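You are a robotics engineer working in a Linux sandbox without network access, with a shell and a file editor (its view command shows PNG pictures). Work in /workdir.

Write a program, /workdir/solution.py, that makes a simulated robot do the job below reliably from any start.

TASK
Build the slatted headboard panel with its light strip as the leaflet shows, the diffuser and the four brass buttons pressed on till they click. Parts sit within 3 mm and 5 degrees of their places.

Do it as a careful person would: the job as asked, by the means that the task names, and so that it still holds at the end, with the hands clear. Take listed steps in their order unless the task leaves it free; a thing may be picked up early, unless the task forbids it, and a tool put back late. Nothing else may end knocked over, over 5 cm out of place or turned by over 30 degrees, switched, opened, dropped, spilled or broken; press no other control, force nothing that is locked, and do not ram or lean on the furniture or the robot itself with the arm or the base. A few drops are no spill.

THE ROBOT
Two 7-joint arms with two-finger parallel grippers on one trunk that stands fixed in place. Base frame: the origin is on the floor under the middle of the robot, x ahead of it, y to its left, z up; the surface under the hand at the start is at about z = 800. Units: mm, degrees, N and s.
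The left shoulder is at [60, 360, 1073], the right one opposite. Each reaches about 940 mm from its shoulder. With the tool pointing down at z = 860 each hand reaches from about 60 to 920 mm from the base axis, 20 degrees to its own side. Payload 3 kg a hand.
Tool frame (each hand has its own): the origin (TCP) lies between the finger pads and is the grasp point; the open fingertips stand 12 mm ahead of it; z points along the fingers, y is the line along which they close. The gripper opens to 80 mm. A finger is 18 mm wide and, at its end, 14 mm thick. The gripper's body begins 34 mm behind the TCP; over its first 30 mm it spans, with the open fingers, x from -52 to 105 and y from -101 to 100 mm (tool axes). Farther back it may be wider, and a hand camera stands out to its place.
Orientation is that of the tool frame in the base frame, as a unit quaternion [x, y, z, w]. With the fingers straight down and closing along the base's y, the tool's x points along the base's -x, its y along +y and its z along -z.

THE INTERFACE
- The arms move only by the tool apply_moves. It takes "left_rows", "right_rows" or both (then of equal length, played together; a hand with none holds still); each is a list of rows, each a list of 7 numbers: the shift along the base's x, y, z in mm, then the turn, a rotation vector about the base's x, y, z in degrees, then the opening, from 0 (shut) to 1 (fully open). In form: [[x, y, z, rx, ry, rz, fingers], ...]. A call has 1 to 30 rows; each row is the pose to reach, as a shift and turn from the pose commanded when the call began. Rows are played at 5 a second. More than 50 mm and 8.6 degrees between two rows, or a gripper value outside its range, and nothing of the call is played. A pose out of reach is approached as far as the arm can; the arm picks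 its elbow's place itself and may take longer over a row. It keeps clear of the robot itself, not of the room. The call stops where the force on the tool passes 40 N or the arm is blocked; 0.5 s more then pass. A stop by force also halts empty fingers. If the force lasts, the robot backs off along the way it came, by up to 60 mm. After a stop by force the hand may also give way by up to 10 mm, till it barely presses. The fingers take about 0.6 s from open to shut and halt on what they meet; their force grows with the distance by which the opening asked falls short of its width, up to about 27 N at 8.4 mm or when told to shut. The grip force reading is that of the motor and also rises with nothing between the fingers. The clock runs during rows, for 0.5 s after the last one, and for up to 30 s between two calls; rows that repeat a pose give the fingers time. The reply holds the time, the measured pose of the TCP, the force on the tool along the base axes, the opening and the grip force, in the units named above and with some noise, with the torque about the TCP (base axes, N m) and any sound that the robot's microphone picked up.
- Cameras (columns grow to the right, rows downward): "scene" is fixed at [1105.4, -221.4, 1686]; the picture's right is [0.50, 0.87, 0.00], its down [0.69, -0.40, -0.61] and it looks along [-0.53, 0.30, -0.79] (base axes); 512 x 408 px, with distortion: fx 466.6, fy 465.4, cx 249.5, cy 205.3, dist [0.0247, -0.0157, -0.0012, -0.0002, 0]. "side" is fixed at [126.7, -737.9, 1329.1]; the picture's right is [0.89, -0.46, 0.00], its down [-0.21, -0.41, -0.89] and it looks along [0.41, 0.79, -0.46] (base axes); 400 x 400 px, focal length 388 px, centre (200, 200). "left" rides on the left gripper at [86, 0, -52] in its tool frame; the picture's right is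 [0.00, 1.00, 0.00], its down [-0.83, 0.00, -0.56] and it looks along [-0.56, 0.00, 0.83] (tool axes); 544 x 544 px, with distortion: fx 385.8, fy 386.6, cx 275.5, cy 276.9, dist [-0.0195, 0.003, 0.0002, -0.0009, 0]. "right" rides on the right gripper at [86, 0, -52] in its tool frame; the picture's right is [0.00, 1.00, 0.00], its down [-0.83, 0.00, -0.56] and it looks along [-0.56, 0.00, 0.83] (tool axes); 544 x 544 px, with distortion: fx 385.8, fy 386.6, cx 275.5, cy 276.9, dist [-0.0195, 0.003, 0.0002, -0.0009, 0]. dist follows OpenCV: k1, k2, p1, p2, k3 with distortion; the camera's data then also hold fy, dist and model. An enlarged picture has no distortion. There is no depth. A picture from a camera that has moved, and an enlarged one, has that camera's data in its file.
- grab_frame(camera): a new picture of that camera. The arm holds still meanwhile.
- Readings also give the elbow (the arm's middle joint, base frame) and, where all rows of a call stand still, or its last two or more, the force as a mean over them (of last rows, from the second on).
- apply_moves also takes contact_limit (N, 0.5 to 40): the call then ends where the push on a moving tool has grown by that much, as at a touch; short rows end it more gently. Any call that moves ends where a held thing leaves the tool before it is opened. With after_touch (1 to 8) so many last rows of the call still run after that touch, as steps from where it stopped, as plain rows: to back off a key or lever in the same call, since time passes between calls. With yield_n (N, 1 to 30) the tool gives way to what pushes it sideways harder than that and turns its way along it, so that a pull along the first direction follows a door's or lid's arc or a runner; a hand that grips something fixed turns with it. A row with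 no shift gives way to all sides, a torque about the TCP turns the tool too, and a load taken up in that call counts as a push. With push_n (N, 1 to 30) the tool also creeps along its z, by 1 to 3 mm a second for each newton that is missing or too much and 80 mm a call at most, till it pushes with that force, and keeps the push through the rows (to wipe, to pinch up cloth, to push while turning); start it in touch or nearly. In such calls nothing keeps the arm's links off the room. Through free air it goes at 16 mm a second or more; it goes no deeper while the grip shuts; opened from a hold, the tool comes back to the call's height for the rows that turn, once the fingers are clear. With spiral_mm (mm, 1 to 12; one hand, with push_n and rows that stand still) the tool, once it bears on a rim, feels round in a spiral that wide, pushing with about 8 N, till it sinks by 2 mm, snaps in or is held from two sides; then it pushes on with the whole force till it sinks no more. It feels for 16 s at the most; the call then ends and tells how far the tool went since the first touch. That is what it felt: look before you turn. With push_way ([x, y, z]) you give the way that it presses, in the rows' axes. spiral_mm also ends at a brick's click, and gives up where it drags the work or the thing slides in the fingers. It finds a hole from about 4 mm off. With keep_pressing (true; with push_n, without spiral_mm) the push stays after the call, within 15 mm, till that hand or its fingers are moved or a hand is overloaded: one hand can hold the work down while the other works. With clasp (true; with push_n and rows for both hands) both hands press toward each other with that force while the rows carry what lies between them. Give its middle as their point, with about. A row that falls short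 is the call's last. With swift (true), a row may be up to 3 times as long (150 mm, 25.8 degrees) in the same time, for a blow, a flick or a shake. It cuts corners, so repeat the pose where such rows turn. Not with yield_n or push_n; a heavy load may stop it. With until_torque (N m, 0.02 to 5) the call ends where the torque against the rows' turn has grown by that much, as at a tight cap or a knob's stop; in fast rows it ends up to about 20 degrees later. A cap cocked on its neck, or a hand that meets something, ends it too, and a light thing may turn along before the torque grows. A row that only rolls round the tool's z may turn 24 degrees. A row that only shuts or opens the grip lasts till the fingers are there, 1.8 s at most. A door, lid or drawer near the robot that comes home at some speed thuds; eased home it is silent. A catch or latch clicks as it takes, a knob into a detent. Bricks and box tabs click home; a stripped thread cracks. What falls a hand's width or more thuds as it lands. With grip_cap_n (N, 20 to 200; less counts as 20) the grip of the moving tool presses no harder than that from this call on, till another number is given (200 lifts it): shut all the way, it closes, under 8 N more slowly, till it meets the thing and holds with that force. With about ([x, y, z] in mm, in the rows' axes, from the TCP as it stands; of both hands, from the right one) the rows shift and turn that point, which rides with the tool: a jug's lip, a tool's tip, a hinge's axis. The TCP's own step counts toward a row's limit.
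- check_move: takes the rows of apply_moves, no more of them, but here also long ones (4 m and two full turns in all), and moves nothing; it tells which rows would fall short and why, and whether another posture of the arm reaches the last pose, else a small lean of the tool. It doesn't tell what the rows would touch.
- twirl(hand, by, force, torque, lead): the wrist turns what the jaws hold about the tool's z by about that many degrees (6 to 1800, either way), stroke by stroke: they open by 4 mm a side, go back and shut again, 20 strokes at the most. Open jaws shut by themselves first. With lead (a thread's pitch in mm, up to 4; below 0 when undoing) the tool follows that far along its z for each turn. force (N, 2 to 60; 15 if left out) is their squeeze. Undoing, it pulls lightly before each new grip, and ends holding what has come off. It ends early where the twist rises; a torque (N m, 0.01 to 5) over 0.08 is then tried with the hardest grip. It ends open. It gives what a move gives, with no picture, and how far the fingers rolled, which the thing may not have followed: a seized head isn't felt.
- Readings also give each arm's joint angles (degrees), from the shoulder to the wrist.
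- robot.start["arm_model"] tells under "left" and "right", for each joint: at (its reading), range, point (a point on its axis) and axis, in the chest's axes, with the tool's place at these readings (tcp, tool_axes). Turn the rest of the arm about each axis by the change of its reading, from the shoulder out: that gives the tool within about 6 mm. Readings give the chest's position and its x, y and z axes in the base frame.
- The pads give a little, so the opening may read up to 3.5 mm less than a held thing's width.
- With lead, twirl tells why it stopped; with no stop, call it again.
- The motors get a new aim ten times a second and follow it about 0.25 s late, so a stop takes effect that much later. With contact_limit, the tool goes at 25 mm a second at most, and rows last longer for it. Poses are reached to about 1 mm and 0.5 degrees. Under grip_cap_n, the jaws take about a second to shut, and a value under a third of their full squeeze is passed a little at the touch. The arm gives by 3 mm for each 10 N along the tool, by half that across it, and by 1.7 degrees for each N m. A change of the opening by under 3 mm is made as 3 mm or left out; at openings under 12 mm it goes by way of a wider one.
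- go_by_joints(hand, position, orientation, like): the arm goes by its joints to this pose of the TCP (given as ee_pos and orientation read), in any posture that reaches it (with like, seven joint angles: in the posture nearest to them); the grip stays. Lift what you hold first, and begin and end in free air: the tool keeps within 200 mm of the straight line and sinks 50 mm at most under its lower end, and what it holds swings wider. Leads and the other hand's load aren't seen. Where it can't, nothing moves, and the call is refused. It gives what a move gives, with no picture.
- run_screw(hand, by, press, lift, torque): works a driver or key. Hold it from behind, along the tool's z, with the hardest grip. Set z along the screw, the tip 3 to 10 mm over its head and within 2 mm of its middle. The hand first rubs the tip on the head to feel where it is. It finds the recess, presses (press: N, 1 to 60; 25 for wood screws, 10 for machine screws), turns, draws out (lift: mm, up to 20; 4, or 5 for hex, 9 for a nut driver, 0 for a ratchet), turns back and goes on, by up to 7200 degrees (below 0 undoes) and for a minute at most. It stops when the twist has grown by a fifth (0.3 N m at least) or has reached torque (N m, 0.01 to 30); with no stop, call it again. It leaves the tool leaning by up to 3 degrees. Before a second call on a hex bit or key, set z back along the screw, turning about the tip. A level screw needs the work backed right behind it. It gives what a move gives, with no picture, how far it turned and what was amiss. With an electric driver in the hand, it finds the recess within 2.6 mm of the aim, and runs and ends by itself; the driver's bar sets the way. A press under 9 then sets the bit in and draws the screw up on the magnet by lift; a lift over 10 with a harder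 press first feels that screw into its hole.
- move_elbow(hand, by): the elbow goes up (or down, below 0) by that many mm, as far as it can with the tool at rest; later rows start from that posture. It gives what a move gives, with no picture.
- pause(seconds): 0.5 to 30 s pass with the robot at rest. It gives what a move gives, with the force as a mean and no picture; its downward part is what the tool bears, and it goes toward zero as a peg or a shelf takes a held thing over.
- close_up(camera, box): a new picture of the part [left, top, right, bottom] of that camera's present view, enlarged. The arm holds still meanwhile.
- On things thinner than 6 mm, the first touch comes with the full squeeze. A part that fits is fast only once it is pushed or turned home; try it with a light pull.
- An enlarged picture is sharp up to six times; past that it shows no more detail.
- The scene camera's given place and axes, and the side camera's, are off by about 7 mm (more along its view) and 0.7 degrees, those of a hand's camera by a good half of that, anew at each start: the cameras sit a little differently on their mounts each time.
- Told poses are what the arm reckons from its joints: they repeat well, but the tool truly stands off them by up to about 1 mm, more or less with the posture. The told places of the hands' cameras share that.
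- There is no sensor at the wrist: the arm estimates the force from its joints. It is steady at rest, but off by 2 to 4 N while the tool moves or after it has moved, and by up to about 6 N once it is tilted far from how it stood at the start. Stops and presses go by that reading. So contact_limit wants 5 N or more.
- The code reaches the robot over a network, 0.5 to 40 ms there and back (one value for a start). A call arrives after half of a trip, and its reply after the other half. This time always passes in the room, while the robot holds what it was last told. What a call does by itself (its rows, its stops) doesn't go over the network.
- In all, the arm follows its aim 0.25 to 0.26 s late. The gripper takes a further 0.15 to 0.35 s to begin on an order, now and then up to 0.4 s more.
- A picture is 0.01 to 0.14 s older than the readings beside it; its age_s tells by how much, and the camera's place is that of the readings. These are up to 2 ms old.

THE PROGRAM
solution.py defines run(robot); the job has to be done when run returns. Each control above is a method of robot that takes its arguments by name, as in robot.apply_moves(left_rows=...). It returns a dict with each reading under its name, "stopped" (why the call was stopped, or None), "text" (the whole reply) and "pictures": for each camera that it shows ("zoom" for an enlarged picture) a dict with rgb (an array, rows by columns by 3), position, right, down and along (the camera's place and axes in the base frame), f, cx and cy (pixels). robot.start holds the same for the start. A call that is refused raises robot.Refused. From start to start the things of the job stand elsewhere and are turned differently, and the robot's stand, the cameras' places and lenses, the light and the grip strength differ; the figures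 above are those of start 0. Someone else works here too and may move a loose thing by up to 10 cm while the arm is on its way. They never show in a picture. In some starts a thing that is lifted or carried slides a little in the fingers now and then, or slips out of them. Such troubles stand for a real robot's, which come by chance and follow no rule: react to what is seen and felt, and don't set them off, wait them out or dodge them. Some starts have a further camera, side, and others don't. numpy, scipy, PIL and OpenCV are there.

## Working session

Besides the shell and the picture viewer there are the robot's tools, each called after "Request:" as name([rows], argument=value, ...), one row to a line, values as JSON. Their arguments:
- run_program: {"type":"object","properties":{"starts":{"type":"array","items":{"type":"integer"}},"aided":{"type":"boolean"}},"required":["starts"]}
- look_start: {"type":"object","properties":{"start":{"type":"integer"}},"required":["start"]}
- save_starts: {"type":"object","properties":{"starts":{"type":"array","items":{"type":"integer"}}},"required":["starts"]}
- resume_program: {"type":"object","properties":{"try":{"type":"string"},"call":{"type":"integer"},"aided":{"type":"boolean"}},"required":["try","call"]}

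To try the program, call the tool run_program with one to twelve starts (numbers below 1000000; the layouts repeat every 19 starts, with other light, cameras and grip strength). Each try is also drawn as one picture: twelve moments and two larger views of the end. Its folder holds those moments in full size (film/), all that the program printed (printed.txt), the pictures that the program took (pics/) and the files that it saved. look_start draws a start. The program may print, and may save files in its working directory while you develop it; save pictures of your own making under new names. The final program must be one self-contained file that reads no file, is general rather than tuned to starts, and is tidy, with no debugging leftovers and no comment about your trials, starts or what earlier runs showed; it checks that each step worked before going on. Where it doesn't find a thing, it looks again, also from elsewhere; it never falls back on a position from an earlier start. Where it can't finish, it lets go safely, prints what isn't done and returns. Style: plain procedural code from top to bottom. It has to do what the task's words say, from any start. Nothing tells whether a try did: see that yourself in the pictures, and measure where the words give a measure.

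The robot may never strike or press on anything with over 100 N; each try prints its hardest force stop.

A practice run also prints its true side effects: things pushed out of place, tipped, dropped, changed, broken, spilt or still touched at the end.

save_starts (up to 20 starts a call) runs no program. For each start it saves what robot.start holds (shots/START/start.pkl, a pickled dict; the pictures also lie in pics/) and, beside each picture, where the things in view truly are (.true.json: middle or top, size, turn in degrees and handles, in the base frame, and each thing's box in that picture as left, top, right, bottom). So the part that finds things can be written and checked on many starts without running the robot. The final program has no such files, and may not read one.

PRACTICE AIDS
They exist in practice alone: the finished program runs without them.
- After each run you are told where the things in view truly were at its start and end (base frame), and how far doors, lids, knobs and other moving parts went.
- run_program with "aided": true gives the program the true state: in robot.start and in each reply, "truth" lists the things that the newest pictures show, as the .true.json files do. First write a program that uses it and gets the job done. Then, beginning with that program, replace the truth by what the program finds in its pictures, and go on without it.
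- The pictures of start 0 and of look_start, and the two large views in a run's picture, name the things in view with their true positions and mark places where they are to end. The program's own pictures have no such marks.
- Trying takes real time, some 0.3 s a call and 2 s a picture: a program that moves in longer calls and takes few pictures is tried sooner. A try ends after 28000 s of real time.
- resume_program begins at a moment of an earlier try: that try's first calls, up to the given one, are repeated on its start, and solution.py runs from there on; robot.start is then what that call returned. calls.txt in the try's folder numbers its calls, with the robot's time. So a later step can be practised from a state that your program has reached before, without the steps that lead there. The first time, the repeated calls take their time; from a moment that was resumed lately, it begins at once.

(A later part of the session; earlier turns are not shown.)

```bash
cd /workdir; cat src/h_survey.py
```

```text
# ---------------------------------------------------------------- getting to know the bench

ZONES = ((20, 350), (10, -340), (-90, 0))
FAR_ZONES = ((-110, 470), (170, 430), (-110, -480), (140, -450), (90, 120), (90, -120), (-130, 200), (-130, -200))


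def change_frame(hand, panel):
    """From now on this hand's poses are given in the frame of the panel."""
    STATE['frame'][hand] = inverse(panel) @ STATE['frame'][hand]
    STATE['aim'][hand] = inverse(panel) @ STATE['aim'][hand]


def in_frame(view, panel):
    return {**view, **{key: inverse(panel) @ view[key] for key in ('told', 'eye', 'tool')}}


def find_panel():
    """Looks for the panel from high above. Returns the view that shows it, or None."""
    for hand, y in (('left', 80), ('right', -80), ('left', 300), ('right', -300)):
        take_turn(hand)
        middle = np.array([530, y, 800 - TABLE_LEVEL])
        move(hand, [view_pose(middle, 500, 0, 8)])
        view = snap(hand)
        panel = spot_panel(view, middle)
        if panel is not None:
            panel = fit_pose([view], 'panel', panel, (4, 4, 0, 0, 0, 2))
            if clarity([view], 'panel', panel) > 0.4:
                for each in HANDS:
                    change_frame(each, panel)
                return in_frame(view, panel)
    return None


def measure_screen(views, screen, spread, leads=((0, 0),)):
    """Fits something tall, starting at each of these shifts from where it is thought to be."""
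    kind = screen['kind']
    poses = [search_pose(views, kind, shift(*lead) @ screen['pose'], spread) for lead in leads]
    poses = [fit_pose(views, kind, pose, np.divide(spread, 3)) for pose in poses]
    screen['pose'] = max(poses, key=lambda pose: share(support(views, kind, pose)[0]))
    dbg(screen['kind'], screen['pose'][:3, 3], heading(screen['pose'][:, 0]), share(support(views, kind, screen['pose'])[0]))  #DBG


def calibrate_hand(hand):
    for distance in (330, 370):
        views = look(hand, (0, 0, 0), [(distance, -65, 25), (distance, 0, 38), (distance, 65, 25)])
        across = np.cross([0, 0, 1], from_shoulder(hand, np.zeros(3)))
        for way in (-90, 90):
            views += look(hand, way * across / length(across), [(distance + 60, 0, 5)])
        panel = calibrate(hand, views, np.eye(4))
        if panel is not None:
            dbg('calibrated', hand, len(views), STATE['dbg'][0][:12], np.median(abs(STATE['dbg'][1])))  #DBG
            STATE['tint'][hand] = board_colour([in_frame(view, panel) for view in views])
            change_frame(hand, panel)
            return True
    return False


def stereo_heights(views, points):
    """How high the marks and edges over these points lie that two views show alike; elsewhere, the table's level."""
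    baseline = (views[0]['eye'] - views[-1]['eye'])[:3, 3] * [1, 1, 0]
    step, levels, matches = baseline / (length(baseline) + 1e-9), np.arange(TABLE_LEVEL, 80, 2), []
    for level in levels:
        spots = points * [1, 1, 0] + [0, 0, level]
        a, b = (np.log((sample(view['image'], project(view, spots - step)) + 8)
                       / (sample(view['image'], project(view, spots + step)) + 8)) for view in (views[0], views[-1]))
        matches.append(2 * cv2.blur((a * b).sum(2), (5, 5)) / (cv2.blur((a * a + b * b).sum(2), (5, 5)) + 0.008))
    heights = levels[np.argmax(matches, 0)]
    rivals = np.where(abs(levels[:, None, None] - heights) > 9, matches, 0).max(0)
    distinct = np.max(matches, 0) > np.maximum(rivals + 0.2, 0.65)
    return cv2.erode(np.where(distinct, heights, TABLE_LEVEL), np.ones((2, 2)))


def note_clutter(views, middle, half):
    """Whatever else stands on the table counts as an obstacle: what stands out clearly, and what is faint but big."""
    unlike, known = np.inf, STATE['screens'] + STATE['parts']
    for view, rise in product(views, (2, 14)):
        image, points, seen = top_view(view, (*middle, TABLE_LEVEL + rise), half, CELL, known)
        shades, beside = shade_of(view, cv2.blur(image, (3, 3))), on_bench(points) & (off_board(points) > 4)
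        change = length((shades - np.median(shades[seen & beside], 0)) / (0.7, 0.055, 0.09))
        unlike = np.minimum(unlike, np.where(seen, change, np.inf) * np.where(beside, 1, np.nan))
    heights, free = stereo_heights(views, points), np.isfinite(unlike)
    for limit, least, lowest in ((2.2, 5, TABLE_LEVEL), (0.9, 9, TABLE_LEVEL + 24)):
        odd = cv2.morphologyEx((free & (unlike > limit)).astype(np.uint8), cv2.MORPH_OPEN, np.ones((least, least)))
        free &= odd == 0
        for contour in cv2.findContours(odd, cv2.RETR_EXTERNAL, cv2.CHAIN_APPROX_SIMPLE)[0]:
            patch = cv2.fillConvexPoly(np.zeros_like(odd), cv2.convexHull(contour), 1)
            width = 2 * CELL * cv2.distanceTransform(patch, cv2.DIST_L2, 3).max()
            likely = np.sort(heights[(patch > 0) & (heights > lowest) & (heights < TABLE_LEVEL + 1.8 * width)])
            np.maximum.at(STATE['clutter'], cells(points[patch > 0]), max([*likely[-5:-4], TABLE_LEVEL]))


def is_known(part):
    return any(part is other for other in STATE['parts'])


def is_doubtful(part):
    """A part that lies askew on the panel never shows very clearly."""
    return part['clarity'] < (0.52 if over_panel(part['pose'][:3, 3]) else 0.6)


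def unclutter(part):
    """Takes a part out of the map of the clutter."""
    row, column = cells(part['pose'][:3, 3])
    if abs(STATE['clutter'][row, column] - part['pose'][2, 3] - 10) < 12:
        cv2.floodFill(STATE['clutter'], None, (int(column), int(row)), TABLE_LEVEL)
    size = SHAPES[part['kind']]['size'] / 2 + 3
    around = apply(part['pose'], lattice(*[np.arange(-half, half, 1.3) for half in size[:2]], [0]))
    STATE['clutter'][cells(around[on_bench(around)])] = TABLE_LEVEL


def note_part(part):
    """Adds a part to those known. Of each kind only the likeliest are kept."""
    STATE['parts'].append(part)
    same = sorted(parts_of(part['kind']), key=lambda other: -other['clarity'] - other['placed'])
    for extra in same[WANTED[part['kind']]:]:
        forget(extra)
    if is_known(part) and not is_doubtful(part):
        unclutter(part)


def forget(part):
    STATE['parts'] = [other for other in STATE['parts'] if other is not part]


def parts_of(kind):
    return [part for part in STATE['parts'] if part['kind'] == kind]


def loose_parts():
    return [part for part in STATE['parts'] if not part['placed']]


def neighbours(part):
    return STATE['fixed'][:1] + STATE['screens'] + [other for other in STATE['parts'] if other is not part]


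def refit(views, part, up=(0, 0, 1)):
    """Fits a part from where it was last seen. Returns the pose, and how clearly each edge sample shows."""
    kind, rise = part['kind'], abs(up @ part['pose'][:3, :3])
    views, others = edge_views(kind, views), neighbours(part)
    pose = fit_pose(views, kind, part['pose'], np.r_[1.5 - 1.1 * rise, (0.4 + 0.3 * rise) * (kind != 'button')], others)
    return pose, support(views, kind, pose, others)[0]


def take_stock(views, middle, half):
    """Checks the known parts against the views and looks for the missing and doubtful ones. Returns those found."""
    for part in loose_parts():
        values = refit(views, part)[1]
        if len(values) > 25 and values.mean() < 0.35:
            part['clarity'] = min(part['clarity'], values.mean())
    sure = [part for part in STATE['parts'] if part['placed'] or part['clarity'] > SURE]
    kinds = [kind for kind in WANTED if sum(part['kind'] == kind for part in sure) < WANTED[kind]]
    hints = [part for part in loose_parts() if part['clarity'] <= SURE and part['kind'] != 'button']
    found = find_bars(views, kinds, middle, half, sure, hints)
    if 'button' in kinds:
        found += find_buttons(views, middle, half, sure + found)
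    for part in found:
        rivals = [other for other in loose_parts() if overlap(part, other) > 0.3]
        if all(other['clarity'] < part['clarity'] for other in rivals):
            for other in rivals:
                part['misses'] = other['misses']
                forget(other)
            note_part(part)
    dbg_save('stock', views=[view['call'] for view in views], middle=middle, half=half, sure=sure, kinds=kinds, hints=hints, found=found)  #DBG
    return [part for part in found if is_known(part)]


def scan(middle, distance=450):
    """Looks over a zone of the bench and notes the parts there. Returns the views."""
    middle = np.array([*middle, BOARD_LEVEL], float)
    hand = min(HANDS, key=lambda hand: length(from_shoulder(hand, middle)) - 150 * (hand == STATE['hand']))
    views = look(hand, middle, [(distance, -35, 16), (distance, 35, 16)])
    take_stock(views, middle, 0.62 * distance)
    dbg_parts('scan')  #DBG
    return views


def survey():
    """Finds the panel, calibrates both hands on it and takes stock of the parts. Returns whether that worked."""
    for hand in HANDS:
        move(hand, [raised(STATE['aim'][hand], 1200)])
    view = find_panel()
    if view is None:
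        return False
    STATE['fixed'] = [make_thing('panel', np.eye(4)), make_thing('jig', np.eye(4))]
    for zone in KEEP_OUT:
        rows, columns = cells(np.array(zone))
        STATE['clutter'][rows[0]:rows[1] + 1, columns[0]:columns[1] + 1] = 400
    STATE['screens'] = leaflet, *noses = [make_thing('leaflet', shift(158, 0, TABLE_LEVEL)),
                                          make_thing('drill', shift(180, 380, 180) @ turn(y=90)),
                                          make_thing('glue gun', shift(110, -550, 100) @ turn(z=-60) @ turn(y=90))]
    measure_screen([view], leaflet, (7, 10, 0, 0, 0, 2.5), lattice(range(-15, 46, 15), range(-100, 101, 20)))
    for hand, zone, nose in zip(HANDS, ZONES, noses):
        if not calibrate_hand(hand):
            return False
        views = look(hand, apply(nose['pose'], [0, 0, 60]), [(300, -35, 30), (300, 35, 30)])
        measure_screen(views, nose, (4, 15, 20, 2, 0, 0))
        views = scan(zone)
        if views:
            note_clutter(views, np.add(zone, (80, 0)), 260)
    measure_screen(scan(ZONES[2]), leaflet, (5, 7, 0, 0, 0, 1.5), lattice((-12, 0, 12), (-15, 0, 15)))
    return True


def inspect(part):
    """Takes a close look at a loose part. Returns the part as freshly measured, or None where it is gone."""
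    kind, size = part['kind'], SHAPES[part['kind']]['size'][0]
    distance = max(1.15 * size + 60, 170)
    for _ in range(2):
        place = part['pose'][:3, 3]
        views = look(looking_hand(place), place, [(distance, -35, 26), (distance, 35, 26)])
        for other in loose_parts():
            if other['kind'] == kind and length(other['pose'][:3, 3] - place) < 30:
                other['clarity'] = min(other['clarity'], DOUBTFUL)
        found = [other for other in take_stock(views, place, size / 2 + 100) if other['kind'] == kind]
        forget(part)
        if not found:
            dbg('GONE', kind, place)  #DBG
            return None
        part = min(found, key=lambda other: length(other['pose'][:3, 3] - place) - 150 * other['clarity'])
        dbg_part('inspect', part)  #DBG
        if len(views) == 2 and length(part['pose'][:3, 3] - place) < 40:
            break
    return part


def look_for(kind, place):
    """Looks for a part that has gone missing about this place, and on the panel, where it would be in the way."""
    for middle, distance in ((place[:2], 300), ((0, 0), 360), (place[:2], 450)):
        if sum(part['placed'] or part['clarity'] > 0.55 for part in parts_of(kind)) < WANTED[kind]:
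            scan(middle, distance)


def search(kind, zone, distance=450):
    """Scans a zone afresh: the part may have been taken for a like one, or something else for the part."""
    family = next((family for family in BAR_FAMILIES if kind in family), (kind,))
    for other in loose_parts():
        if other['kind'] in family:
            other['clarity'] = min(other['clarity'], SURE)
    scan(zone, distance)


def locate(kind, seat):
    """A loose part of this kind, freshly measured, or None. A doubtful one is taken only after a full search."""
    zones = [None] + [(zone, 450) for zone in ZONES] + [(zone, 320) for zone in FAR_ZONES]
    for zone in zones:
        if zone:
            search(kind, *zone)
        last = zone is zones[-1]
        for _ in range(WANTED[kind] + 1):
            loose = [part for part in loose_parts() if part['kind'] == kind and (last or 'passed over' not in part)]
            if not loose:
                break
            known = min(loose, key=lambda part: awkwardness(part, seat))
            was_there = over_panel(known['pose'][:3, 3]) or known['clarity'] > 0.55
            part = inspect(known)
            if part and (last or part['misses'] or not is_doubtful(part)):
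                unclutter(part)
                return part
            if part:
                dbg('PASSED OVER')  #DBG
                part['passed over'] = True
            elif was_there:
                look_for(kind, known['pose'][:3, 3])
    return None


def awkwardness(part, seat):
    """Parts that lie on the panel come first, and doubtful ones last."""
    place = part['pose'][:3, 3]
    return (length(place - seat[:3, 3]) - 2000 * over_panel(place)
            + 1000 * (part['clarity'] < 0.6) + 100 * len(part['misses']))
```

```bash
cd /workdir; cat src/k_seat.py; cat src/z_run.py
```

```text
# ---------------------------------------------------------------- seating the parts
# For each kind: how far above its seat it first meets what takes it, and how far above its seat it may be let go.

ENTRY = {'batten': 14, 'channel': 15, 'strip': 5.5, 'diffuser': 6,
         'oak slat': 15, 'walnut slat': 15, 'rail': 48, 'button': 10}
RELEASE = {**{kind: 2.6 for kind in ENTRY}, 'button': 4.75}
CLICKING = ('diffuser', 'button')


def find_assembly(views, part):
    """Where the panel, with all that is seated on it, lies in these views."""
    SHAPES['assembly'] = assembly_shape([other for other in STATE['parts'] if other['placed'] and other is not part])
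    pose = fit_pose(views, 'assembly', np.eye(4), (2, 2, 0.5, 0.1, 0.1, 0.2), [part])
    dbg('  assembly', (pose @ part['pose'] - part['pose'])[:3, 3], heading(pose[:, 0]), share(support(views, 'assembly', pose, [part])[0]))  #DBG
    return pose if share(support(views, 'assembly', pose, [part])[0]) > 0.4 else np.eye(4)


def hover(hand, part, pose):
    """Brings the held part down to this pose as exactly as the arm can. Returns whether the way was free."""
    tool = pose @ inverse(part['hold'])
    move(hand, [shift(z=height_over(hand, part, pose)) @ tool])
    if not move(hand, [shift(z=1.5) @ tool], 5, contact_limit=9):
        return False
    for rise in (0, 1.5, 0):
        move(hand, [shift(z=rise) @ tool], 15)
        miss = (tool_pose(hand) @ part['hold'] - pose)[:2, 3]
        if length(miss) < 0.4:
            break
    dbg('  hover miss', miss)  #DBG
    return True


def feel_in(hand, part, goal, radius):
    """Feels round for the seat with a light push, then eases back to its middle."""
    play(hand, [STATE['aim'][hand]] * 2, push_n=8, spiral_mm=radius, push_way=[0, 0, -1])
    STATE['aim'][hand] = tool_pose(hand)
    dbg('  FELT', (tool_pose(hand) @ part['hold'] - goal)[:3, 3], reading(hand, 'force'), [l[-30:] for l in dbg_text() if 'since' in l])  #DBG
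    miss = goal - STATE['aim'][hand] @ part['hold']
    move(hand, [shift(*miss[:2, 3]) @ STATE['aim'][hand]], 1, contact_limit=15)


def suits_seat(hand, part):
    """Whether the part is held by its sides from above, near its middle, and not too deep for its seat."""
    kind, tool, size = part['kind'], inverse(part['hold']), SHAPES[part['kind']]['size']
    depth = size[2] / 2 - apply(tool, [(-9, 0, 12), (9, 0, 12)])[:, 2].min()
    return (-4 < reading(hand, 'finger_gap') - size[1] < 2 and tilt_of(DOWN @ part['hold']) < 42
            and abs(tool[2, 1]) < 0.12 and abs(tool[0, 3]) < 62 and depth < GRASPS[kind][0][0] + 3)


def seat_part(hand, part, seat):
    """Puts the held part into its seat and lets go. Returns whether it was let go there."""
    kind = part['kind']
    for radius in (2, 3, 4):
        view = carry(hand, part, shift(z=ENTRY[kind] + 22) @ seat) and measure_hold(hand, part)
        if view and kind in ('channel', 'oak slat', 'walnut slat'):
            part['hold'] = inverse(view['tool']) @ likelier_way_up([view], kind, part['pose'])
        if view and not suits_seat(hand, part): dbg('  UNSUITED', tilt_of(DOWN @ part['hold']), part['hold'][:3, 3], reading(hand, 'finger_gap'))  #DBG
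        if not view or not suits_seat(hand, part):
            return False
        found = np.eye(4) if kind == 'button' else find_assembly([view], part)
        aim = shift(*(found @ seat - seat)[:2, 3]) @ seat @ turn(z=heading(found[:, 0]))
        aim = dbg_offset(aim, kind, radius - 2)  #DBG
        goal = shift(z=RAIL_STOP * (kind == 'rail')) @ aim
        if hover(hand, part, shift(z=ENTRY[kind] + 2.5) @ aim) and lower(hand, part, goal, 12) > RELEASE[kind]:
            if is_held(hand, part) and height_over(hand, part, aim) < ENTRY[kind] + 3:
                feel_in(hand, part, goal, radius)
        if not still_held(hand, part):
            return False
        if height_over(hand, part, goal) < RELEASE[kind]:
            let_go(hand, part, 3.5)
            part['pose'] = seat
            return True
        dbg('  NOT IN', height_over(hand, part, goal))  #DBG
        if not lift(hand, part, ENTRY[kind] + 22 - height_over(hand, part, aim)):
            break
    return False


def press(point, limits):
    """Presses on the point with shut fingers, harder each time, till a click is heard."""
    clicks, options = STATE['clicks'], fingertip_poses([point + [0, 0, 15]], obstacles())
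    if not options:
        return
    costs = [200 * (hand != STATE['hand']) + apart(tool, STATE['aim'][hand])[1] for hand, tool in options]
    hand, tool = options[np.argmin(costs)]
    tool = shift(z=-15) @ tool
    if touch_down(hand, tool):
        for limit in limits:
            if STATE['clicks'] == clicks:
                move(hand, [shift(z=-14) @ tool], 2, contact_limit=limit)
                dbg('  press', limit, tool_pose(hand)[2, 3] - 12 - point[2], reading(hand, 'force'))  #DBG
        back_off(hand)


def off_seat(kind, pose, seat):
    """How far the corners of a part lie from where they belong: sideways, and in all. Nothing sinks into its seat."""
    if kind == 'button':
        corners, seats = np.array([(0, 0, -7.5), (0, 0, 7.5)]), [seat]
    else:
        corners, seats = lattice(*[(-0.5, 0.5)] * 3) * SHAPES[kind]['size'], equal_poses(kind, seat)
    misses = [np.maximum(apply(pose, corners) - apply(each, corners), (-np.inf, -np.inf, 0)) for each in seats]
    return min((length(miss[:, :2]).max(), length(miss).max()) for miss in misses)


def check_seated(part, seat):
    """Looks at a part that is about in its seat. Returns whether it sits there."""
    kind = part['kind']
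    distance = max(0.9 * SHAPES[kind]['size'][0] + 60, 150)
    views = look(looking_hand(seat[:3, 3]), seat[:3, 3], [(distance, -40, 28), (distance, 40, 28)])
    assembly, others = find_assembly(views, part), neighbours(part)
    dbg_check(views, part, seat)  #DBG
    views, part['clarity'] = edge_views(kind, views), 0.0
    for start, nod in ((seat, 0.6), (shift(z=4) @ seat, 3)):
        pose = fit_pose(views, kind, assembly @ start, (1.5, 1, 1.5 + nod, 1, nod, 0.5 * (kind != 'button')), others)
        merit = share(support(views, kind, pose, others)[0])
        if merit > part['clarity'] + 0.05:
            part['pose'], part['clarity'] = inverse(assembly) @ pose, merit
    dbg('  seated', kind, (part['pose'] - seat)[:3, 3], turn_vector(part['pose'] @ inverse(seat)), part['clarity'], off_seat(kind, part['pose'], seat)[1])  #DBG
    return part['clarity'] > 0.55 and off_seat(kind, part['pose'], seat)[1] < 2.5 + SHAPES[kind]['size'][0] / 200


def press_home(part, seat, clicks):
    """Presses on a part that has yet to click, or doesn't sit right. Returns whether it is home."""
    kind = part['kind']
    top = apply(seat, [0, -5 * (kind == 'rail'), SHAPES[kind]['size'][2] / 2])
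    for limits in ((16, 26), (26, 34)) if kind in CLICKING else ((), (12,)):
        if limits and STATE['clicks'] == clicks:
            press(top, limits)
        if kind in CLICKING and STATE['clicks'] > clicks:
            return True
        if check_seated(part, seat) and kind not in CLICKING:
            return True
        if part['clarity'] < 0.55 or off_seat(kind, part['pose'], seat)[0] > 3.5:
            break
    return False


def bring(part, seat):
    """Takes a part to its seat, or else nearer to being seated. Returns whether it was let go in the seat."""
    kind, grasp = part['kind'], plan_pick(part, seat)
    if grasp is None or len(part['misses']) % 4 == 3:
        make_room(part, seat)
        return False
    if not pick(part, grasp):
        return False
    for _ in range(2 * (kind != 'button' and length(part['hold'][:2, 3]) > 40)):
        if is_upright(kind, DOWN @ part['hold']) or not hand_over(STATE['hand'], part):
            break
    hand = STATE['hand']
    if is_held(hand, part) and suits_seat(hand, part):
        goal = best_goal(hand, part['hold'], equal_poses(kind, seat), part['width'], seat_maps(part))[0]
        if goal is not None and seat_part(hand, part, goal):
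            return True
        if goal is not None and is_held(hand, part):
            put_aside(hand, part, seat)
            scan((0, 0), 360)
    if 'width' in part and still_held(hand, part):
        put_aside(hand, part, seat)
    return False


def clear_panel(kind, seat):
    """Takes stray parts of other kinds off the panel."""
    for stray in loose_parts():
        if stray['kind'] != kind and over_panel(stray['pose'][:3, 3]):
            part = inspect(stray)
            if part and over_panel(part['pose'][:3, 3]):
                move_aside(part, seat)


def install(kind, seat):
    """Finds a part of this kind and puts it into the seat. Returns whether it sits there."""
    clicks, pressed = STATE['clicks'], False
    for _ in range(16):
        clear_panel(kind, seat)
        part = locate(kind, seat)
        if part is None:
            return False
        fell_in = not pressed and is_upright(kind, part['pose']) and off_seat(kind, part['pose'], seat)[0] < 5
        pressed = fell_in or bring(part, seat)
        if pressed and press_home(part, seat, clicks):
            part.update(pose=seat, placed=True)
            return True
    return False


# ---------------------------------------------------------------- the job, in the leaflet's order

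STEPS = ([('batten', shift(x, 0, 10) @ turn(z=90)) for x in (45, -45)]
         + [('channel', shift(z=14.2)), ('strip', shift(z=23.8)), ('diffuser', shift(z=28.3))]
         + [('oak slat', shift(0, notch * NOTCH_PITCH, 18.7)) for notch in (-3, -1, 1, 3)]
         + [('walnut slat', shift(0, notch * NOTCH_PITCH, 18.7)) for notch in (-2, 2)]
         + [('rail', shift(88 * way, 0, 19) @ turn(z=90 * way)) for way in (1, -1)]
         + [('button', shift(x, y, 45.5)) for x, y in TALL_DOWELS])
COVERED = ('channel', 'strip')


def begin(robot):
    STATE.update({'robot': robot, 'reply': robot.start, 'hand': 'left', 'clicks': 0, 'tint': {},
                  'fixed': [], 'screens': [], 'parts': [], 'clutter': np.full(MAP_CELLS, TABLE_LEVEL, np.float32),
                  'frame': {hand: np.eye(4) for hand in HANDS}, 'mount': {hand: np.eye(4) for hand in HANDS},
                  'opening': {hand: 80 for hand in HANDS}})
    STATE['aim'] = {hand: tool_pose(hand) for hand in HANDS}


def unseen_parts():
    """A last look over the work. Returns the kinds of the seated parts that it doesn't show in their seats."""
    views = look(STATE['hand'], (0, 0, 30), [(330, -40, 22), (330, 40, 22)])
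    unseen = []
    for part in STATE['parts']:
        values = refit(views, part)[1] if part['placed'] and part['kind'] not in COVERED else ()
        dbg('  last look', part['kind'], len(values), share(np.array(values)))  #DBG
        if len(values) > 25 and values.mean() < 0.3:
            unseen.append(part['kind'])
    return unseen


def clear_hands():
    """Sets down what a hand still holds, and takes both hands out of the way."""
    for hand in (STATE['hand'], other_hand(STATE['hand'])):
        with suppress(STATE['robot'].Refused):
            STATE['aim'][hand] = tool_pose(hand)
            for part in loose_parts():
                if hand == STATE['hand'] and is_held(hand, part):
                    put_aside(hand, part, np.eye(4))
            park(hand)


def run(robot):
    begin(robot)
    left_to_do, unseen = list(STEPS), []
    first = dbg_resume(); del left_to_do[:first or 0]  #DBG
    try:
        if survey():
            while left_to_do:
                if dbg_checkpoint(len(STEPS) - len(left_to_do)): return  #DBG
                if not install(*left_to_do[0]):
                    break
                del left_to_do[0]
            unseen = unseen_parts()
    except robot.Refused as refusal:
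        print('The robot refused a move:', refusal)
    clear_hands()
    dbg_checkpoint(len(STEPS) - len(left_to_do), True)  #DBG
    if left_to_do or unseen:
        print('Not done:', ', '.join(unseen + [kind for kind, _ in left_to_do]))
```

```bash
cd /workdir; cat src/a_base.py src/g_arm.py
```

```text
"""Builds the slatted headboard panel with its light strip.

Lengths are in mm, angles in degrees and poses are 4 x 4 matrices. Once the panel is found,
all poses are given in its frame: origin in the middle of its top face, x away from the robot.
A part's own frame lies in the middle of its bounding box, x along the part and z up.
"""
from contextlib import suppress
from itertools import compress, islice, product

import cv2
import numpy as np
from scipy.ndimage import gaussian_filter1d, maximum_filter1d, percentile_filter
from scipy.spatial.transform import Rotation

HANDS = ('left', 'right')
SIDE = {'left': 1, 'right': -1}
BOARD_LEVEL = -12.0
TABLE_LEVEL = -24.0
SHORT_DOWELS = [(x, y) for x in (-45, 45) for y in (-133, 133)]
TALL_DOWELS = [(x, y) for x in (-93, 93) for y in (-110, 110)]
NOTCH_PITCH = 36.0
WANTED = {'batten': 2, 'channel': 1, 'strip': 1, 'diffuser': 1, 'oak slat': 4, 'walnut slat': 2, 'rail': 2, 'button': 4}

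STATE = {}


# ---------------------------------------------------------------- poses

def shift(x=0.0, y=0.0, z=0.0):
    pose = np.eye(4)
    pose[:3, 3] = x, y, z
    return pose


def turn(x=0.0, y=0.0, z=0.0):
    """The pose that turns by this rotation vector."""
    pose = np.eye(4)
    pose[:3, :3] = Rotation.from_rotvec([x, y, z], degrees=True).as_matrix()
    return pose


def twist(values):
    return shift(*values[:3]) @ turn(*values[3:6])


def turn_vector(pose):
    return Rotation.from_matrix(pose[:3, :3]).as_rotvec(degrees=True)


def inverse(pose):
    return np.linalg.inv(pose)


def apply(pose, points):
    return np.asarray(points, float) @ pose[:3, :3].T + pose[:3, 3]


def length(vector):
    return np.linalg.norm(vector, axis=-1)


def heading(vector):
    return np.degrees(np.arctan2(vector[1], vector[0]))


def tilt_of(pose):
    return np.degrees(np.arccos(np.clip(pose[2, 2], -1, 1)))


def apart(a, b):
    """Distance and angle between two poses."""
    return length(a[:3, 3] - b[:3, 3]), length(turn_vector(a @ inverse(b)))


def lattice(*axes):
    return np.stack(np.meshgrid(*axes, indexing='ij'), -1).reshape(-1, len(axes)).astype(float)


# ---------------------------------------------------------------- moving the arms

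DOWN = turn(y=180)
CAMERA_PLACE = np.array([86.0, 0.0, -52.0])
CAMERA_ANGLE = 34.2
FINGER_POINTS = skin(finger_boxes(0)[:4], 3)
BODY_POINTS = np.vstack([
    skin([box(-21, 21, -101, 101, -46, -34), box(-52, -28, -18, 18, -60, -46), box(70, 106, -16, 16, -66, -42)], 7),
    skin([box(-32, 32, -103, 103, -110, -56), box(0, 110, -16, 16, -95, -66)], 14),
    *[circle(0, 0, z, 56, 20)[:, :3] for z in range(-280, -119, 20)]])
WRIST_POINTS = np.vstack([circle(0, 0, z, np.sqrt(62 ** 2 - z ** 2))[:, :3] for z in (-60, -45, -25, 0, 30)])
SHORT_STEPS = [(0, 0, 12)] + [12 * turn(z=yaw)[:3, 0] for yaw in range(0, 360, 45)]
# A route is (level, shift along x at its start, in its middle, at its end).
DETOURS = ((0, 0, 0), (0, -90, 0), (0, 70, 0), (-80, 0, 0), (0, 0, -80), (-80, 0, -80), (0, -180, 0))
ROUTES = sorted(((level, *shifts) for level in (0, 70, 100, 140, 200, 260, 330) for shifts in DETOURS),
                key=lambda route: 1.5 * max(route[0], 50) + sum(map(abs, route[1:])))


def reading(hand, name):
    return STATE['reply'][f'{hand}_{name}']


def tool_pose(hand):
    pose = shift(*reading(hand, 'ee_pos'))
    pose[:3, :3] = Rotation.from_quat(reading(hand, 'orientation')).as_matrix()
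    return STATE['frame'][hand] @ pose


def in_base(hand, pose):
    return inverse(STATE['frame'][hand]) @ pose


def from_shoulder(hand, point):
    return point - apply(STATE['frame'][hand], [60, 360 * SIDE[hand], 1073])


def lean_and_yaw(hand, tool):
    """The tool's lean from straight down, its yaw as the wrist has to take it, and the wrist's middle yaw."""
    axis = np.cross([0, 0, -1], tool[:3, 2])
    lean = axis / max(length(axis), 1e-9) * np.degrees(np.arctan2(length(axis), -tool[2, 2]))
    middle = heading(from_shoulder(hand, tool[:3, 3] - 207 * tool[:3, 2])) - 45 * SIDE[hand]
    yaw = heading((turn(*-lean) @ tool @ DOWN)[:, 0])
    return lean, middle + (yaw - middle + 180) % 360 - 180, middle


def wrist_and_forearm(hand, tool):
    """Roughly where the wrist lies from the shoulder, and how the forearm points, with the elbow up."""
    approach = tool[:3, 2]
    forearm = flange = from_shoulder(hand, tool[:3, 3] - 207 * approach)
    for _ in range(3):
        outward = forearm - (forearm @ approach) * approach
        wrist = flange - 88 * outward / length(outward)
        span = length(wrist)
        up = np.array([0, 0, 1]) - wrist[2] * wrist / span ** 2
        bend = np.arccos(np.clip((span ** 2 + 393 ** 2 - 327 ** 2) / (2 * span * 393), -1, 1)) + np.radians(12)
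        forearm = np.cos(bend) * wrist / span - np.sin(bend) * up / length(up)
    return wrist, forearm


def reach(hand, tool):
    """Roughly by how many mm the pose lies inside what the arm reaches."""
    wrist, forearm = wrist_and_forearm(hand, tool)
    _, yaw, middle = lean_and_yaw(hand, tool)
    return min(length(wrist) - 213, 715 - length(wrist), 3 * (160 - abs(yaw - middle)),
               3 * np.degrees(np.arccos(forearm @ tool[:3, 2])))


def between(hand, start, waypoints, step=45.0):
    """The poses of the rows that lead through these waypoints."""
    poses = []
    for goal in waypoints:
        (lean_a, yaw_a, _), (lean_b, yaw_b, _) = lean_and_yaw(hand, start), lean_and_yaw(hand, goal)
        swing = abs(yaw_b - yaw_a) + length(lean_b - lean_a)
        count = int(np.ceil(max(apart(start, goal)[0] / step, swing / 8, 0.01)))
        for done in np.arange(1, count + 1) / count:
            poses.append(shift(*(start + done * (goal - start))[:3, 3]) @ turn(*(lean_a + done * (lean_b - lean_a)))
                         @ turn(z=yaw_a + done * (yaw_b - yaw_a)) @ DOWN)
        start = goal
    return poses


def play(hand, poses, **options):
    """Sends one call of rows, and counts the clicks heard."""
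    start = in_base(hand, STATE['aim'][hand])
    rows = [[*(pose - start)[:3, 3], *turn_vector(pose @ inverse(start)), STATE['opening'][hand] / 80]
            for pose in (in_base(hand, pose) for pose in poses)]
    STATE['reply'] = STATE['robot'].apply_moves(**{f'{hand}_rows': np.array(rows).tolist()}, **options)
    STATE['aim'][hand] = poses[-1]
    STATE['clicks'] += any(news.startswith('heard') and ('snap' in news or 'click' in news)
                           for news in STATE['reply']['text'].splitlines())
    dbg_reply(hand, options)  #DBG


def move(hand, waypoints, step=45.0, **options):
    """Moves along straight lines. Returns whether the hand got to the end; if not, it rests where it got to."""
    poses = between(hand, STATE['aim'][hand], waypoints, step)
    poses.append(poses[-1])
    for first in range(0, len(poses), 30):
        play(hand, poses[first:first + 30], **options)
        aim = STATE['aim'][hand]
        if not STATE['reply']['stopped'] and not options and max(apart(tool_pose(hand), aim)) > 1.2:
            play(hand, [aim] * 3)
        distance, angle = apart(tool_pose(hand), aim)
        if STATE['reply']['stopped'] or distance > 4 or angle > 3:
            if not options or not STATE['reply']['stopped']: dbg('SHORT', hand, aim[:3, 3].round(), distance, angle, dbg_text(), reading(hand, 'joint angles'), reach(hand, aim))  #DBG
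            if not STATE['reply']['stopped']:
                play(hand, (between(hand, aim, [tool_pose(hand)]) + [tool_pose(hand)] * 2)[:30])
            STATE['aim'][hand] = tool_pose(hand)
            return False
        if not options:
            miss = inverse(aim) @ tool_pose(hand)
            STATE['aim'][hand] = aim @ twist((1 if distance > 1.5 else 0.4) * np.r_[miss[:3, 3], turn_vector(miss)])
    return True


def set_fingers(hand, opening):
    STATE['opening'][hand] = opening
    play(hand, [STATE['aim'][hand]] * 2)


def obstacles(without=()):
    """Relief maps of everything on the bench: one for the fingers, and a wider one for the rest of the hand."""
    parts = [part for part in STATE['parts'] if not any(part is other for other in without)]
    heights = np.maximum(relief(STATE['fixed'] + STATE['screens'][:1] + parts), STATE['clutter'])
    return cv2.dilate(heights, np.ones((3, 3))), cv2.dilate(heights, np.ones((7, 7)))


def overhang_gap(points):
    """How far the points stay from the noses of the drill and the glue gun, less a margin."""
    gaps = [np.inf]
    for nose in STATE['screens'][1:]:
        x, y, z = apply(inverse(nose['pose']), points).T
        for _, _, radius, foot, top in SHAPES[nose['kind']]['posts']:
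            gaps.append(np.max([np.hypot(x, y) - radius, foot - z, z - top], 0).min())
    return min(gaps) - 12


def clearance(maps, hand, tool, gap, load=()):
    """How far the fingers, the hand, the wrist and the points of the load stay from what is on the bench."""
    finger = FINGER_POINTS + [0, gap / 2, 0]
    fingers = apply(tool, np.vstack([finger, finger * [1, -1, 1]]))
    wrist = wrist_and_forearm(hand, tool)[0] - from_shoulder(hand, np.zeros(3))
    rest = np.vstack([apply(tool, np.vstack([BODY_POINTS, *load])), wrist + WRIST_POINTS])
    above = min((points[:, 2] - heights[cells(points)]).min() for points, heights in zip((fingers, rest), maps))
    return min(above, overhang_gap(np.vstack([fingers[::5], rest])))


def raised(pose, level):
    return shift(z=max(level - pose[2, 3], 0)) @ pose


def way_out(room, tool):
    """This pose and, where it is hemmed in, short steps from it into the open. room gives a pose's clearance."""
    poses = [tool]
    while room(poses[-1]) < 3 and len(poses) < 30:
        steps = [shift(*step) @ poses[-1] for step in SHORT_STEPS]
        poses.append(max((step for step in steps if min(apart(step, pose)[0] for pose in poses) > 11), key=room))
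    if len(poses) > 1: dbg('WAY OUT', tool[:3, 3].round(), [round(room(pose)) for pose in poses], (poses[-1] - tool)[:3, 3].round())  #DBG
    return poses


def route(hand, goal, part):
    """The waypoints of a low and short way to the goal that is clear and in reach, or None."""
    maps, gap = obstacles([part]), max(STATE['opening'][hand], reading(hand, 'finger_gap'))
    load = [apply(part['hold'], skin(SHAPES[part['kind']]['boxes'], 8))] if part else []

    def room(pose):
        return clearance(maps, hand, pose, gap, load)

    (*lead_out, start), (*lead_in, end) = way_out(room, STATE['aim'][hand]), way_out(room, goal)
    wanted = np.clip(min(room(start), room(end)) - 1, 2, 18)
    best, best_fault = None, 10 * max(wanted, 3)
    for level, back_out, detour, come_in in ROUTES:
        if 0 < level < min(start[2, 3], end[2, 3]):
            continue
        leave, arrive = shift(x=back_out) @ start, shift(x=come_in) @ end
        a, b = raised(leave, level), raised(arrive, level)
        straight = between(hand, a, [b], 20)
        ways = [leave, a] + [shift(x=detour) @ straight[len(straight) // 2]] * (detour != 0) + [b, arrive, end]
        poses = between(hand, start, ways, 20)
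        fault = shortfall = max(0, *(3 - reach(hand, pose) for pose in poses))
        for pose in poses:
            if fault < best_fault:
                fault = max(fault, shortfall + 10 * (wanted - room(pose)))
        if fault < best_fault:
            best, best_fault = [*lead_out, start, *ways, *lead_in[::-1]], fault
        if fault == 0:
            break
    if best_fault: dbg('POOR ROUTE', hand, best_fault, start[:3, 3].round(), goal[:3, 3].round())  #DBG
    return best and ([way for last, way in zip(best, best[1:]) if max(apart(last, way)) > 1e-3] or [goal])


def unwind(hand, part):
    """Brings the shoulder's joints back to their middle where the arm has wound itself round them."""
    if abs(reading(hand, 'joint angles')[2]) < 50:
        return
    x, y, z = STATE['aim'][hand][:3, 3]
    level = shift(min(x, 20), y, max(z, 130)) @ turn(z=lean_and_yaw(hand, STATE['aim'][hand])[1]) @ DOWN
    ways = route(hand, level, part) or route(hand, raised(STATE['aim'][hand], 130), part)
    if not ways or not move(hand, ways):
        return
    joints, aside = reading(hand, 'joint angles'), shift(y=150 * SIDE[hand]) @ STATE['aim'][hand]
    for goal in [STATE['aim'][hand]] + [aside] * (len(route(hand, aside, part) or ()) == 1):
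        pose, swing = in_base(hand, goal), -SIDE[hand] * float(heading(from_shoulder(hand, goal[:3, 3])))
        with suppress(STATE['robot'].Refused):
            STATE['reply'] = STATE['robot'].go_by_joints(
                hand=hand, position=pose[:3, 3].tolist(), like=[swing, 10, 0, joints[3], 0, joints[5], joints[6]],
                orientation=Rotation.from_matrix(pose[:3, :3]).as_quat().tolist())
            break
    dbg('UNWIND', hand, goal is aside, joints, reading(hand, 'joint angles'))  #DBG
    STATE['aim'][hand] = tool_pose(hand)


def travel(hand, goal, part=None):
    """Takes the hand, and the part in it, to the goal. Returns whether it got there."""
    for _ in range(2):
        unwind(hand, part)
        ways = route(hand, goal, part)
        if ways and move(hand, ways):
            return True
        if not ways or STATE['reply']['stopped']:
            break
    return False


def park(hand):
    """Takes the hand out of the way, to its own side."""
    goal = STATE['frame'][hand] @ shift(330, 640 * SIDE[hand], 1180) @ turn(z=20 * SIDE[hand]) @ DOWN
    if apart(STATE['aim'][hand], goal)[0] > 20 and not travel(hand, goal):
        move(hand, [raised(STATE['aim'][hand], goal[2, 3]), goal])


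def take_turn(hand):
    """Only one hand works over the bench at a time."""
    park(other_hand(hand))
    STATE['hand'] = hand


def other_hand(hand):
    return HANDS[hand == HANDS[0]]


# ---------------------------------------------------------------- looking

def snap(hand):
    STATE['reply'] = {**STATE['reply'], **STATE['robot'].grab_frame(camera=hand)}
    return make_view(hand, STATE['reply']['pictures'][hand], tool_pose(hand), reading(hand, 'finger_gap'))


def view_pose(point, distance, yaw, tilt):
    """The tool's pose for a look at the point, which then lies a little above the picture's middle."""
    attitude = turn(z=yaw) @ turn(y=CAMERA_ANGLE - tilt - 6) @ DOWN
    sight = apply(turn(z=yaw) @ turn(y=-tilt), [0, 0, -1])
    return shift(*(point - distance * sight - apply(attitude, CAMERA_PLACE))) @ attitude


def find_viewpoint(hand, point, distance, yaw, tilt, maps):
    """The pose nearest to the wanted look that is clear, in reach and not screened."""
    changes = lattice((0, 40, 90), (0, -20, 20, -40, 40, -70, 70), (0, -10, 10, -20, 20, -32))
    for farther, swing, nod in changes[np.argsort(abs(changes) @ [0.3, 0.7, 1], kind='stable')]:
        tool = view_pose(point, distance + farther, yaw + swing, tilt + nod)
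        eye = apply(tool, CAMERA_PLACE)
        screened = any(behind(np.array([point]), eye, screen['pose'], SHAPES[screen['kind']]['boxes'], 4)[0]
                       for screen in STATE['screens'] if point[2] < 100)
        if not screened and reach(hand, tool) > 25 and clearance(maps, hand, tool, 80) > 25:
            return tool
    return None


def look(hand, point, looks):
    """Pictures of the point; each look is (distance, swing from the arm's own direction, tilt)."""
    take_turn(hand)
    STATE['opening'][hand] = 80
    views, maps, point = [], obstacles(), np.array(point, float)
    goals = [find_viewpoint(hand, point, distance, heading(from_shoulder(hand, point)) + swing, tilt, maps)
             for distance, swing, tilt in looks]
    goals = [goal for goal in goals if goal is not None]
    while goals:
        yaw = lean_and_yaw(hand, STATE['aim'][hand])[1]
        if travel(hand, goals.pop(int(np.argmin([abs(lean_and_yaw(hand, goal)[1] - yaw) for goal in goals])))):
            views.append(snap(hand))
    return views


def looking_hand(point):
    """The hand that is at work, unless the point lies much better for the other one."""
    spans = {hand: length(from_shoulder(hand, point)[:2]) for hand in HANDS}
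    hand = STATE['hand']
    return hand if spans[hand] < max(800, spans[other_hand(hand)]) else other_hand(hand)
```

```bash
cd /workdir; cat src/j_handle.py; cat ed.py; cat build.py
```

```text
# ---------------------------------------------------------------- picking and setting down

def hold_spread(part, hold, creep, nod, slack):
    """A spread for a part in the jaws, in its own axes: it can slide and nod between the pads, and little else."""
    across = abs(hold[1, :3])
    spread = np.r_[creep * (1 - across) + slack * across, nod * across + slack * (1 - across)]
    return spread * (1, 1, 1, 1, 1, part['kind'] != 'button')


def is_held(hand, part):
    return 'width' in part and 2.5 < reading(hand, 'finger_gap') < part['width'] + 2.5


def squared(kind, hold, gap):
    """The hold of a bar once the pads have rolled it flat: onto its nearer side, unless the gap tells otherwise."""
    roll, size = heading(hold[1, 1:3]), SHAPES[kind]['size']
    quarter = min(range(-2, 3), key=lambda quarter: abs(roll - 90 * quarter) / 10 + abs(size[1 + quarter % 2] - gap))
    return hold @ turn(x=roll - 90 * quarter)


def back_off(hand, distance=40, way=(0, 0, 1)):
    move(hand, [shift(*np.multiply(way, distance)) @ STATE['aim'][hand]])


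def let_go(hand, part, leeway, way=(0, 0, 1)):
    set_fingers(hand, part.pop('width') + leeway)
    back_off(hand, 40, way)


def take(part, grasp):
    """Checks from close by that the part is still where it was, and grips it. Returns whether that worked."""
    kind, hand, up, width = part['kind'], grasp['hand'], grasp['up'], grasp['width']
    pose, values = refit([snap(hand)], part, up)
    dbg('pick', kind, hand, 'cost', grasp['cost'], 'leeway', grasp['leeway'], 'hold', grasp['hold'][:3, 3], 'pitch', tilt_of(DOWN @ grasp['hold']), 'fix', (inverse(part['pose']) @ pose)[:3, 3], apart(pose, part['pose'])[1], 'support', values.mean(), len(values))  #DBG
    if share(values) < 0.5:
        return False
    part['pose'], tool = pose, pose @ inverse(grasp['hold'])
    set_fingers(hand, width + grasp['leeway'])
    move(hand, [shift(*HOVER * up) @ tool])
    if move(hand, [tool], 5, contact_limit=10) or apart(tool_pose(hand), tool)[0] < 2:
        hold = inverse(tool_pose(hand)) @ pose
        hold[1, 3] = grasp['hold'][1, 3]
        dbg('  miss', (inverse(tool) @ tool_pose(hand))[:3, 3])  #DBG
        set_fingers(hand, 0)
        gap, leant = reading(hand, 'finger_gap'), kind != 'button' and abs(hold[1, :3]).max() < 0.96
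        dbg('  gap', gap, leant)  #DBG
        if (3 if leant else width - 4) < gap < width + 2.5:
            part.update(hold=squared(kind, hold, gap) if leant else hold, width=min(width, gap + 2))
            return True
        set_fingers(hand, width + grasp['leeway'])
    dbg('  TAKE FAILED', (inverse(tool) @ tool_pose(hand))[:3, 3])  #DBG
    back_off(hand, HOVER, up)
    return False


def lift(hand, part, height):
    """Raises the held part, at first with care. One that sticks is let go. Returns whether it is up and in the hand."""
    start = STATE['aim'][hand]
    if move(hand, [shift(z=14) @ start], 5, contact_limit=25) and is_held(hand, part):
        move(hand, [shift(z=max(height, 14)) @ start], 12)
    elif is_held(hand, part):
        dbg('  STUCK', (tool_pose(hand) - start)[:3, 3], reading(hand, 'force'))  #DBG
        move(hand, [start], 5, contact_limit=10)
        let_go(hand, part, 3.5)
        part['misses'].append(start)
        return False
    return still_held(hand, part)


def pick(part, grasp):
    """Lifts a part off the bench. Returns whether it is in the hand."""
    hand = grasp['hand']
    take_turn(hand)
    STATE['opening'][hand] = 60
    if not (travel(hand, shift(z=HOVER) @ grasp['tool']) and take(part, grasp)):
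        part['misses'].append(grasp['tool'])
        return False
    return lift(hand, part, HOVER)


def still_held(hand, part):
    """Keeps track of a carried part. One that has slipped out is looked for under the hand."""
    part['pose'] = tool_pose(hand) @ part['hold']
    if is_held(hand, part):
        return True
    dbg('LOST', part['kind'], part['pose'][:3, 3], reading(hand, 'finger_gap'))  #DBG
    let_go(hand, part, 20)
    forget(part)
    look_for(part['kind'], part['pose'][:3, 3])
    return False


def measure_hold(hand, part):
    """Looks how the part sits in the fingers. Returns the view, or None where it can't be made out."""
    kind, view = part['kind'], snap(hand)
    views, part['pose'] = edge_views(kind, [view]), view['tool'] @ part['hold']
    ends_seen = (~support(views, kind, part['pose'])[1]).sum() > 5
    pose, best = None, 0.5
    for creep, nod in ((1.2, 1), (3, 2)) if kind == 'button' else ((1.2, 1), (5, 5), (9, 10), (20, 2)):
        trial = search_pose(views, kind, part['pose'], hold_spread(part, part['hold'], creep, nod, 0.3))
        trial = fit_pose(views, kind, trial, hold_spread(part, part['hold'], 1.2, 1, 0.4))
        merit = clarity(views, kind, trial) if ends_seen else share(support(views, kind, trial)[0])
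        if merit > best:
            pose, best = trial, merit + (0.1 if kind == 'button' else 0.05)
        if best > 0.8:
            break
    dbg_hover(view, part, pose)  #DBG
    if pose is None:
        dbg('  HOLD NOT SEEN', merit)  #DBG
        return None
    if kind == 'button':  # one view tells little about the distance of so small a thing
        sight = (pose - view['eye'])[:3, 3]
        pose = shift(*0.85 * sight * (sight @ (part['pose'] - pose)[:3, 3]) / (sight @ sight)) @ pose
    dbg('  hold change', (inverse(part['pose']) @ pose)[:3, 3], turn_vector(inverse(part['pose']) @ pose), 'merit', best - 0.05, creep)  #DBG
    part['pose'], part['hold'] = pose, inverse(view['tool']) @ pose
    return view


def carry(hand, part, goal):
    """Brings the held part to this pose in free air. Returns whether it is there."""
    arrived = travel(hand, goal @ inverse(part['hold']), part)
    return still_held(hand, part) and arrived


def height_over(hand, part, goal):
    part['pose'] = tool_pose(hand) @ part['hold']
    return part['pose'][2, 3] - goal[2, 3]


def lower(hand, part, goal, force):
    """Lowers the held part till it bears. Returns how high above the goal it stays."""
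    move(hand, [shift(z=-1.5) @ goal @ inverse(part['hold'])], 2.5, contact_limit=force)
    dbg('  lowered', (tool_pose(hand) @ part['hold'] - goal)[:3, 3], reading(hand, 'force'), bool(STATE['reply']['stopped']))  #DBG
    return height_over(hand, part, goal)


def set_down(hand, part, goal):
    """Sets the held part down on the board. Returns whether it got there."""
    if not carry(hand, part, shift(z=35) @ goal):
        return False
    if part['kind'] != 'button':
        measure_hold(hand, part)
    lower(hand, part, goal, 8)
    if not still_held(hand, part):
        return False
    let_go(hand, part, 12)
    return True


def put_aside(hand, part, seat):
    """Sets the held part down on a free patch of the board, or else right under the hand."""
    maps, width = obstacles([part]), part['width'] + 8
    for place in islice(spare_places(part, seat), 12):
        goals = (best_goal(hand, part['hold'], group, width, maps)[0] for group in resting_goals(part, place))
        goal = next((goal for goal in goals if goal is not None), None)
        if goal is not None: dbg('aside', part['kind'], goal[:3, 3], tilt_of(goal))  #DBG
        if goal is not None and (set_down(hand, part, goal) or not is_held(hand, part)):
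            return
    dbg('NO SPARE PLACE')  #DBG
    move(hand, [shift(z=TABLE_LEVEL - part['pose'][2, 3]) @ STATE['aim'][hand]], 4, contact_limit=7)
    part['pose'] = tool_pose(hand) @ part['hold']
    let_go(hand, part, 12)


def touch_down(hand, tool, gap=0):
    """Brings the fingertips down to just over this pose. Returns whether they got near it."""
    take_turn(hand)
    STATE['opening'][hand] = gap
    if not travel(hand, tool @ shift(z=-30)):
        return False
    set_fingers(hand, gap)
    move(hand, [shift(z=8) @ tool], 5, contact_limit=9)
    return True


def slide(hand, tool, gap, way, drawn):
    """Shifts a part along the bench, drawn with a push on its top or pushed from behind. Returns the fingers' way."""
    travelled = np.zeros(2)
    if touch_down(hand, tool, gap):
        if move(hand, [shift(z=-4 * drawn) @ tool], 1.5, contact_limit=6) or drawn:
            start = shift(z=-drawn * (1.5 if gap else 3.5)) @ STATE['aim'][hand]
            dbg('SLIDE', way, drawn, 'touch', tool_pose(hand)[2, 3] - tool[2, 3], reading(hand, 'force'))  #DBG
            move(hand, [start, shift(*1.15 * way) @ start], 3, contact_limit=22 if drawn else 10)
            dbg('  slid', (tool_pose(hand) - tool)[:3, 3], reading(hand, 'force'))  #DBG
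            travelled = (tool_pose(hand) - tool)[:2, 3]
        back_off(hand, 30, -tool[:3, 2])
    return travelled


def move_aside(part, seat):
    """Takes a part that is in the way to a free patch of the board."""
    grasp = plan_pick(part, seat)
    if grasp and pick(part, grasp):
        put_aside(grasp['hand'], part, seat)


def make_room(part, seat):
    """For a part that the fingers can't get round: takes a neighbour away, slides it into the open, or nudges it.

    Where none of that can be done, it may not be the part at all, and the bench is searched again.
    """
    blocker = find_blocker(part, seat)
    plan = not blocker and plan_slide(part, seat)
    nudge = not blocker and not plan and plan_nudge(part, seat)
    dbg('MAKE ROOM', part['kind'], blocker and blocker['kind'], plan and plan[3], nudge and nudge[3])  #DBG
    part['misses'].append(part['pose'])
    if plan:
        part.update(pose=shift(*slide(*plan)) @ part['pose'], misses=[])
    elif nudge:
        slide(*nudge)
    elif blocker:
        blocker['misses'].append(blocker['pose'])
        blocker = inspect(blocker)
        if blocker:
            move_aside(blocker, seat)
    else:
        for zone in ZONES:
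            search(part['kind'], zone)


def hand_over(giver, part):
    """Passes a bar to the other hand, which takes it a quarter turn further round. Returns whether that worked."""
    taker, kind, in_hand = other_hand(giver), part['kind'], DOWN @ part['hold']
    meeting = shift(*apply(STATE['frame'][giver], [440, 0, 0])[:2], 140)
    sides = {hand: meeting @ turn(x=-45 * SIDE[hand]) for hand in HANDS}
    roll, size = inverse(stance(kind, in_hand)[0]) @ in_hand, stance(kind, in_hand)[1][[0, 2, 1]]
    up = sides[taker][:3, 2]
    goals = [sides[giver] @ turn(z=yaw) @ roll for yaw in (0, 180)]
    goal = max(goals, key=lambda pose: (pose[:3, 2] - 0.1 * pose[:3, 1]) @ up)
    if not carry(giver, part, goal) or measure_hold(giver, part) is None:
        return False
    given = apply(inverse(meeting), STATE['aim'][giver][:3, 3])[0]
    tool = grasp_pose(sides[taker], size, 180 * (given < 0), 108 - abs(given), min(10.5, 0.45 * size[2]), 0)
    tool = part['pose'] @ inverse(goal) @ tool
    grasp = {'hand': taker, 'up': up, 'width': size[1], 'leeway': 18, 'hold': inverse(tool) @ part['pose'], 'cost': 0}
    STATE['opening'][taker], given_part = 60, dict(part)
    near = travel(taker, shift(*200 * up) @ tool) and move(taker, [shift(*HOVER * up) @ tool], 25)
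    passed = near and take(part, grasp)
    if passed:
        let_go(giver, given_part, 18, sides[giver][:3, 2])
    keeper, idle = (taker, giver) if passed else (giver, taker)
    back_off(idle, 160, sides[idle][:3, 2])
    take_turn(keeper)
    return still_held(keeper, part) and passed


def sub(f,a,b,n=1):
    s=open('/workdir/src/'+f).read(); assert s.count(a)>=1,(f,a); open('/workdir/src/'+f,'w').write(s.replace(a,b) if n==0 else s.replace(a,b,n))
def func(f,name,new):
    """replace a top-level function"""
    import re
    s=open('/workdir/src/'+f).read(); i=s.index('def '+name+'('); m=re.search(r'\n\n\n(?=\S)|\n*\Z',s[i:]); j=i+m.start()
    open('/workdir/src/'+f,'w').write(s[:i]+new.strip('\n')+s[j:])
"""build.py [final] [stop=N] [resume=RUN:STEP] [extra=FILE] [key=value]"""
import sys,glob,base64,pickle,zlib
src=''.join(open(f).read() for f in sorted(glob.glob('/workdir/src/[a-z]_*.py')))
opt=dict(a.split('=') for a in sys.argv[1:] if '=' in a)
if 'final' in sys.argv: src=''.join(l for l in src.splitlines(True) if not l.rstrip().endswith('#DBG'))
else:
    O={k:eval(v) for k,v in opt.items() if k not in('resume','extra')}
    if 'resume' in opt:
        run,step=opt['resume'].split(':'); f=glob.glob(f'/workdir/runs/{run}*/state_{int(step):02d}.z')[0]
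        b=open(f,'rb').read(); O['state']=base64.b64encode(b).decode(); print('resume',f.split('/')[3],'call',pickle.loads(zlib.decompress(b))[0])
    src+=open('/workdir/dbg.py').read()+'OPT = %r\n'%O
    if 'extra' in opt: src+=open(opt['extra']).read()
open('/workdir/solution.py','w').write(src); compile(src,'solution.py','exec')
```

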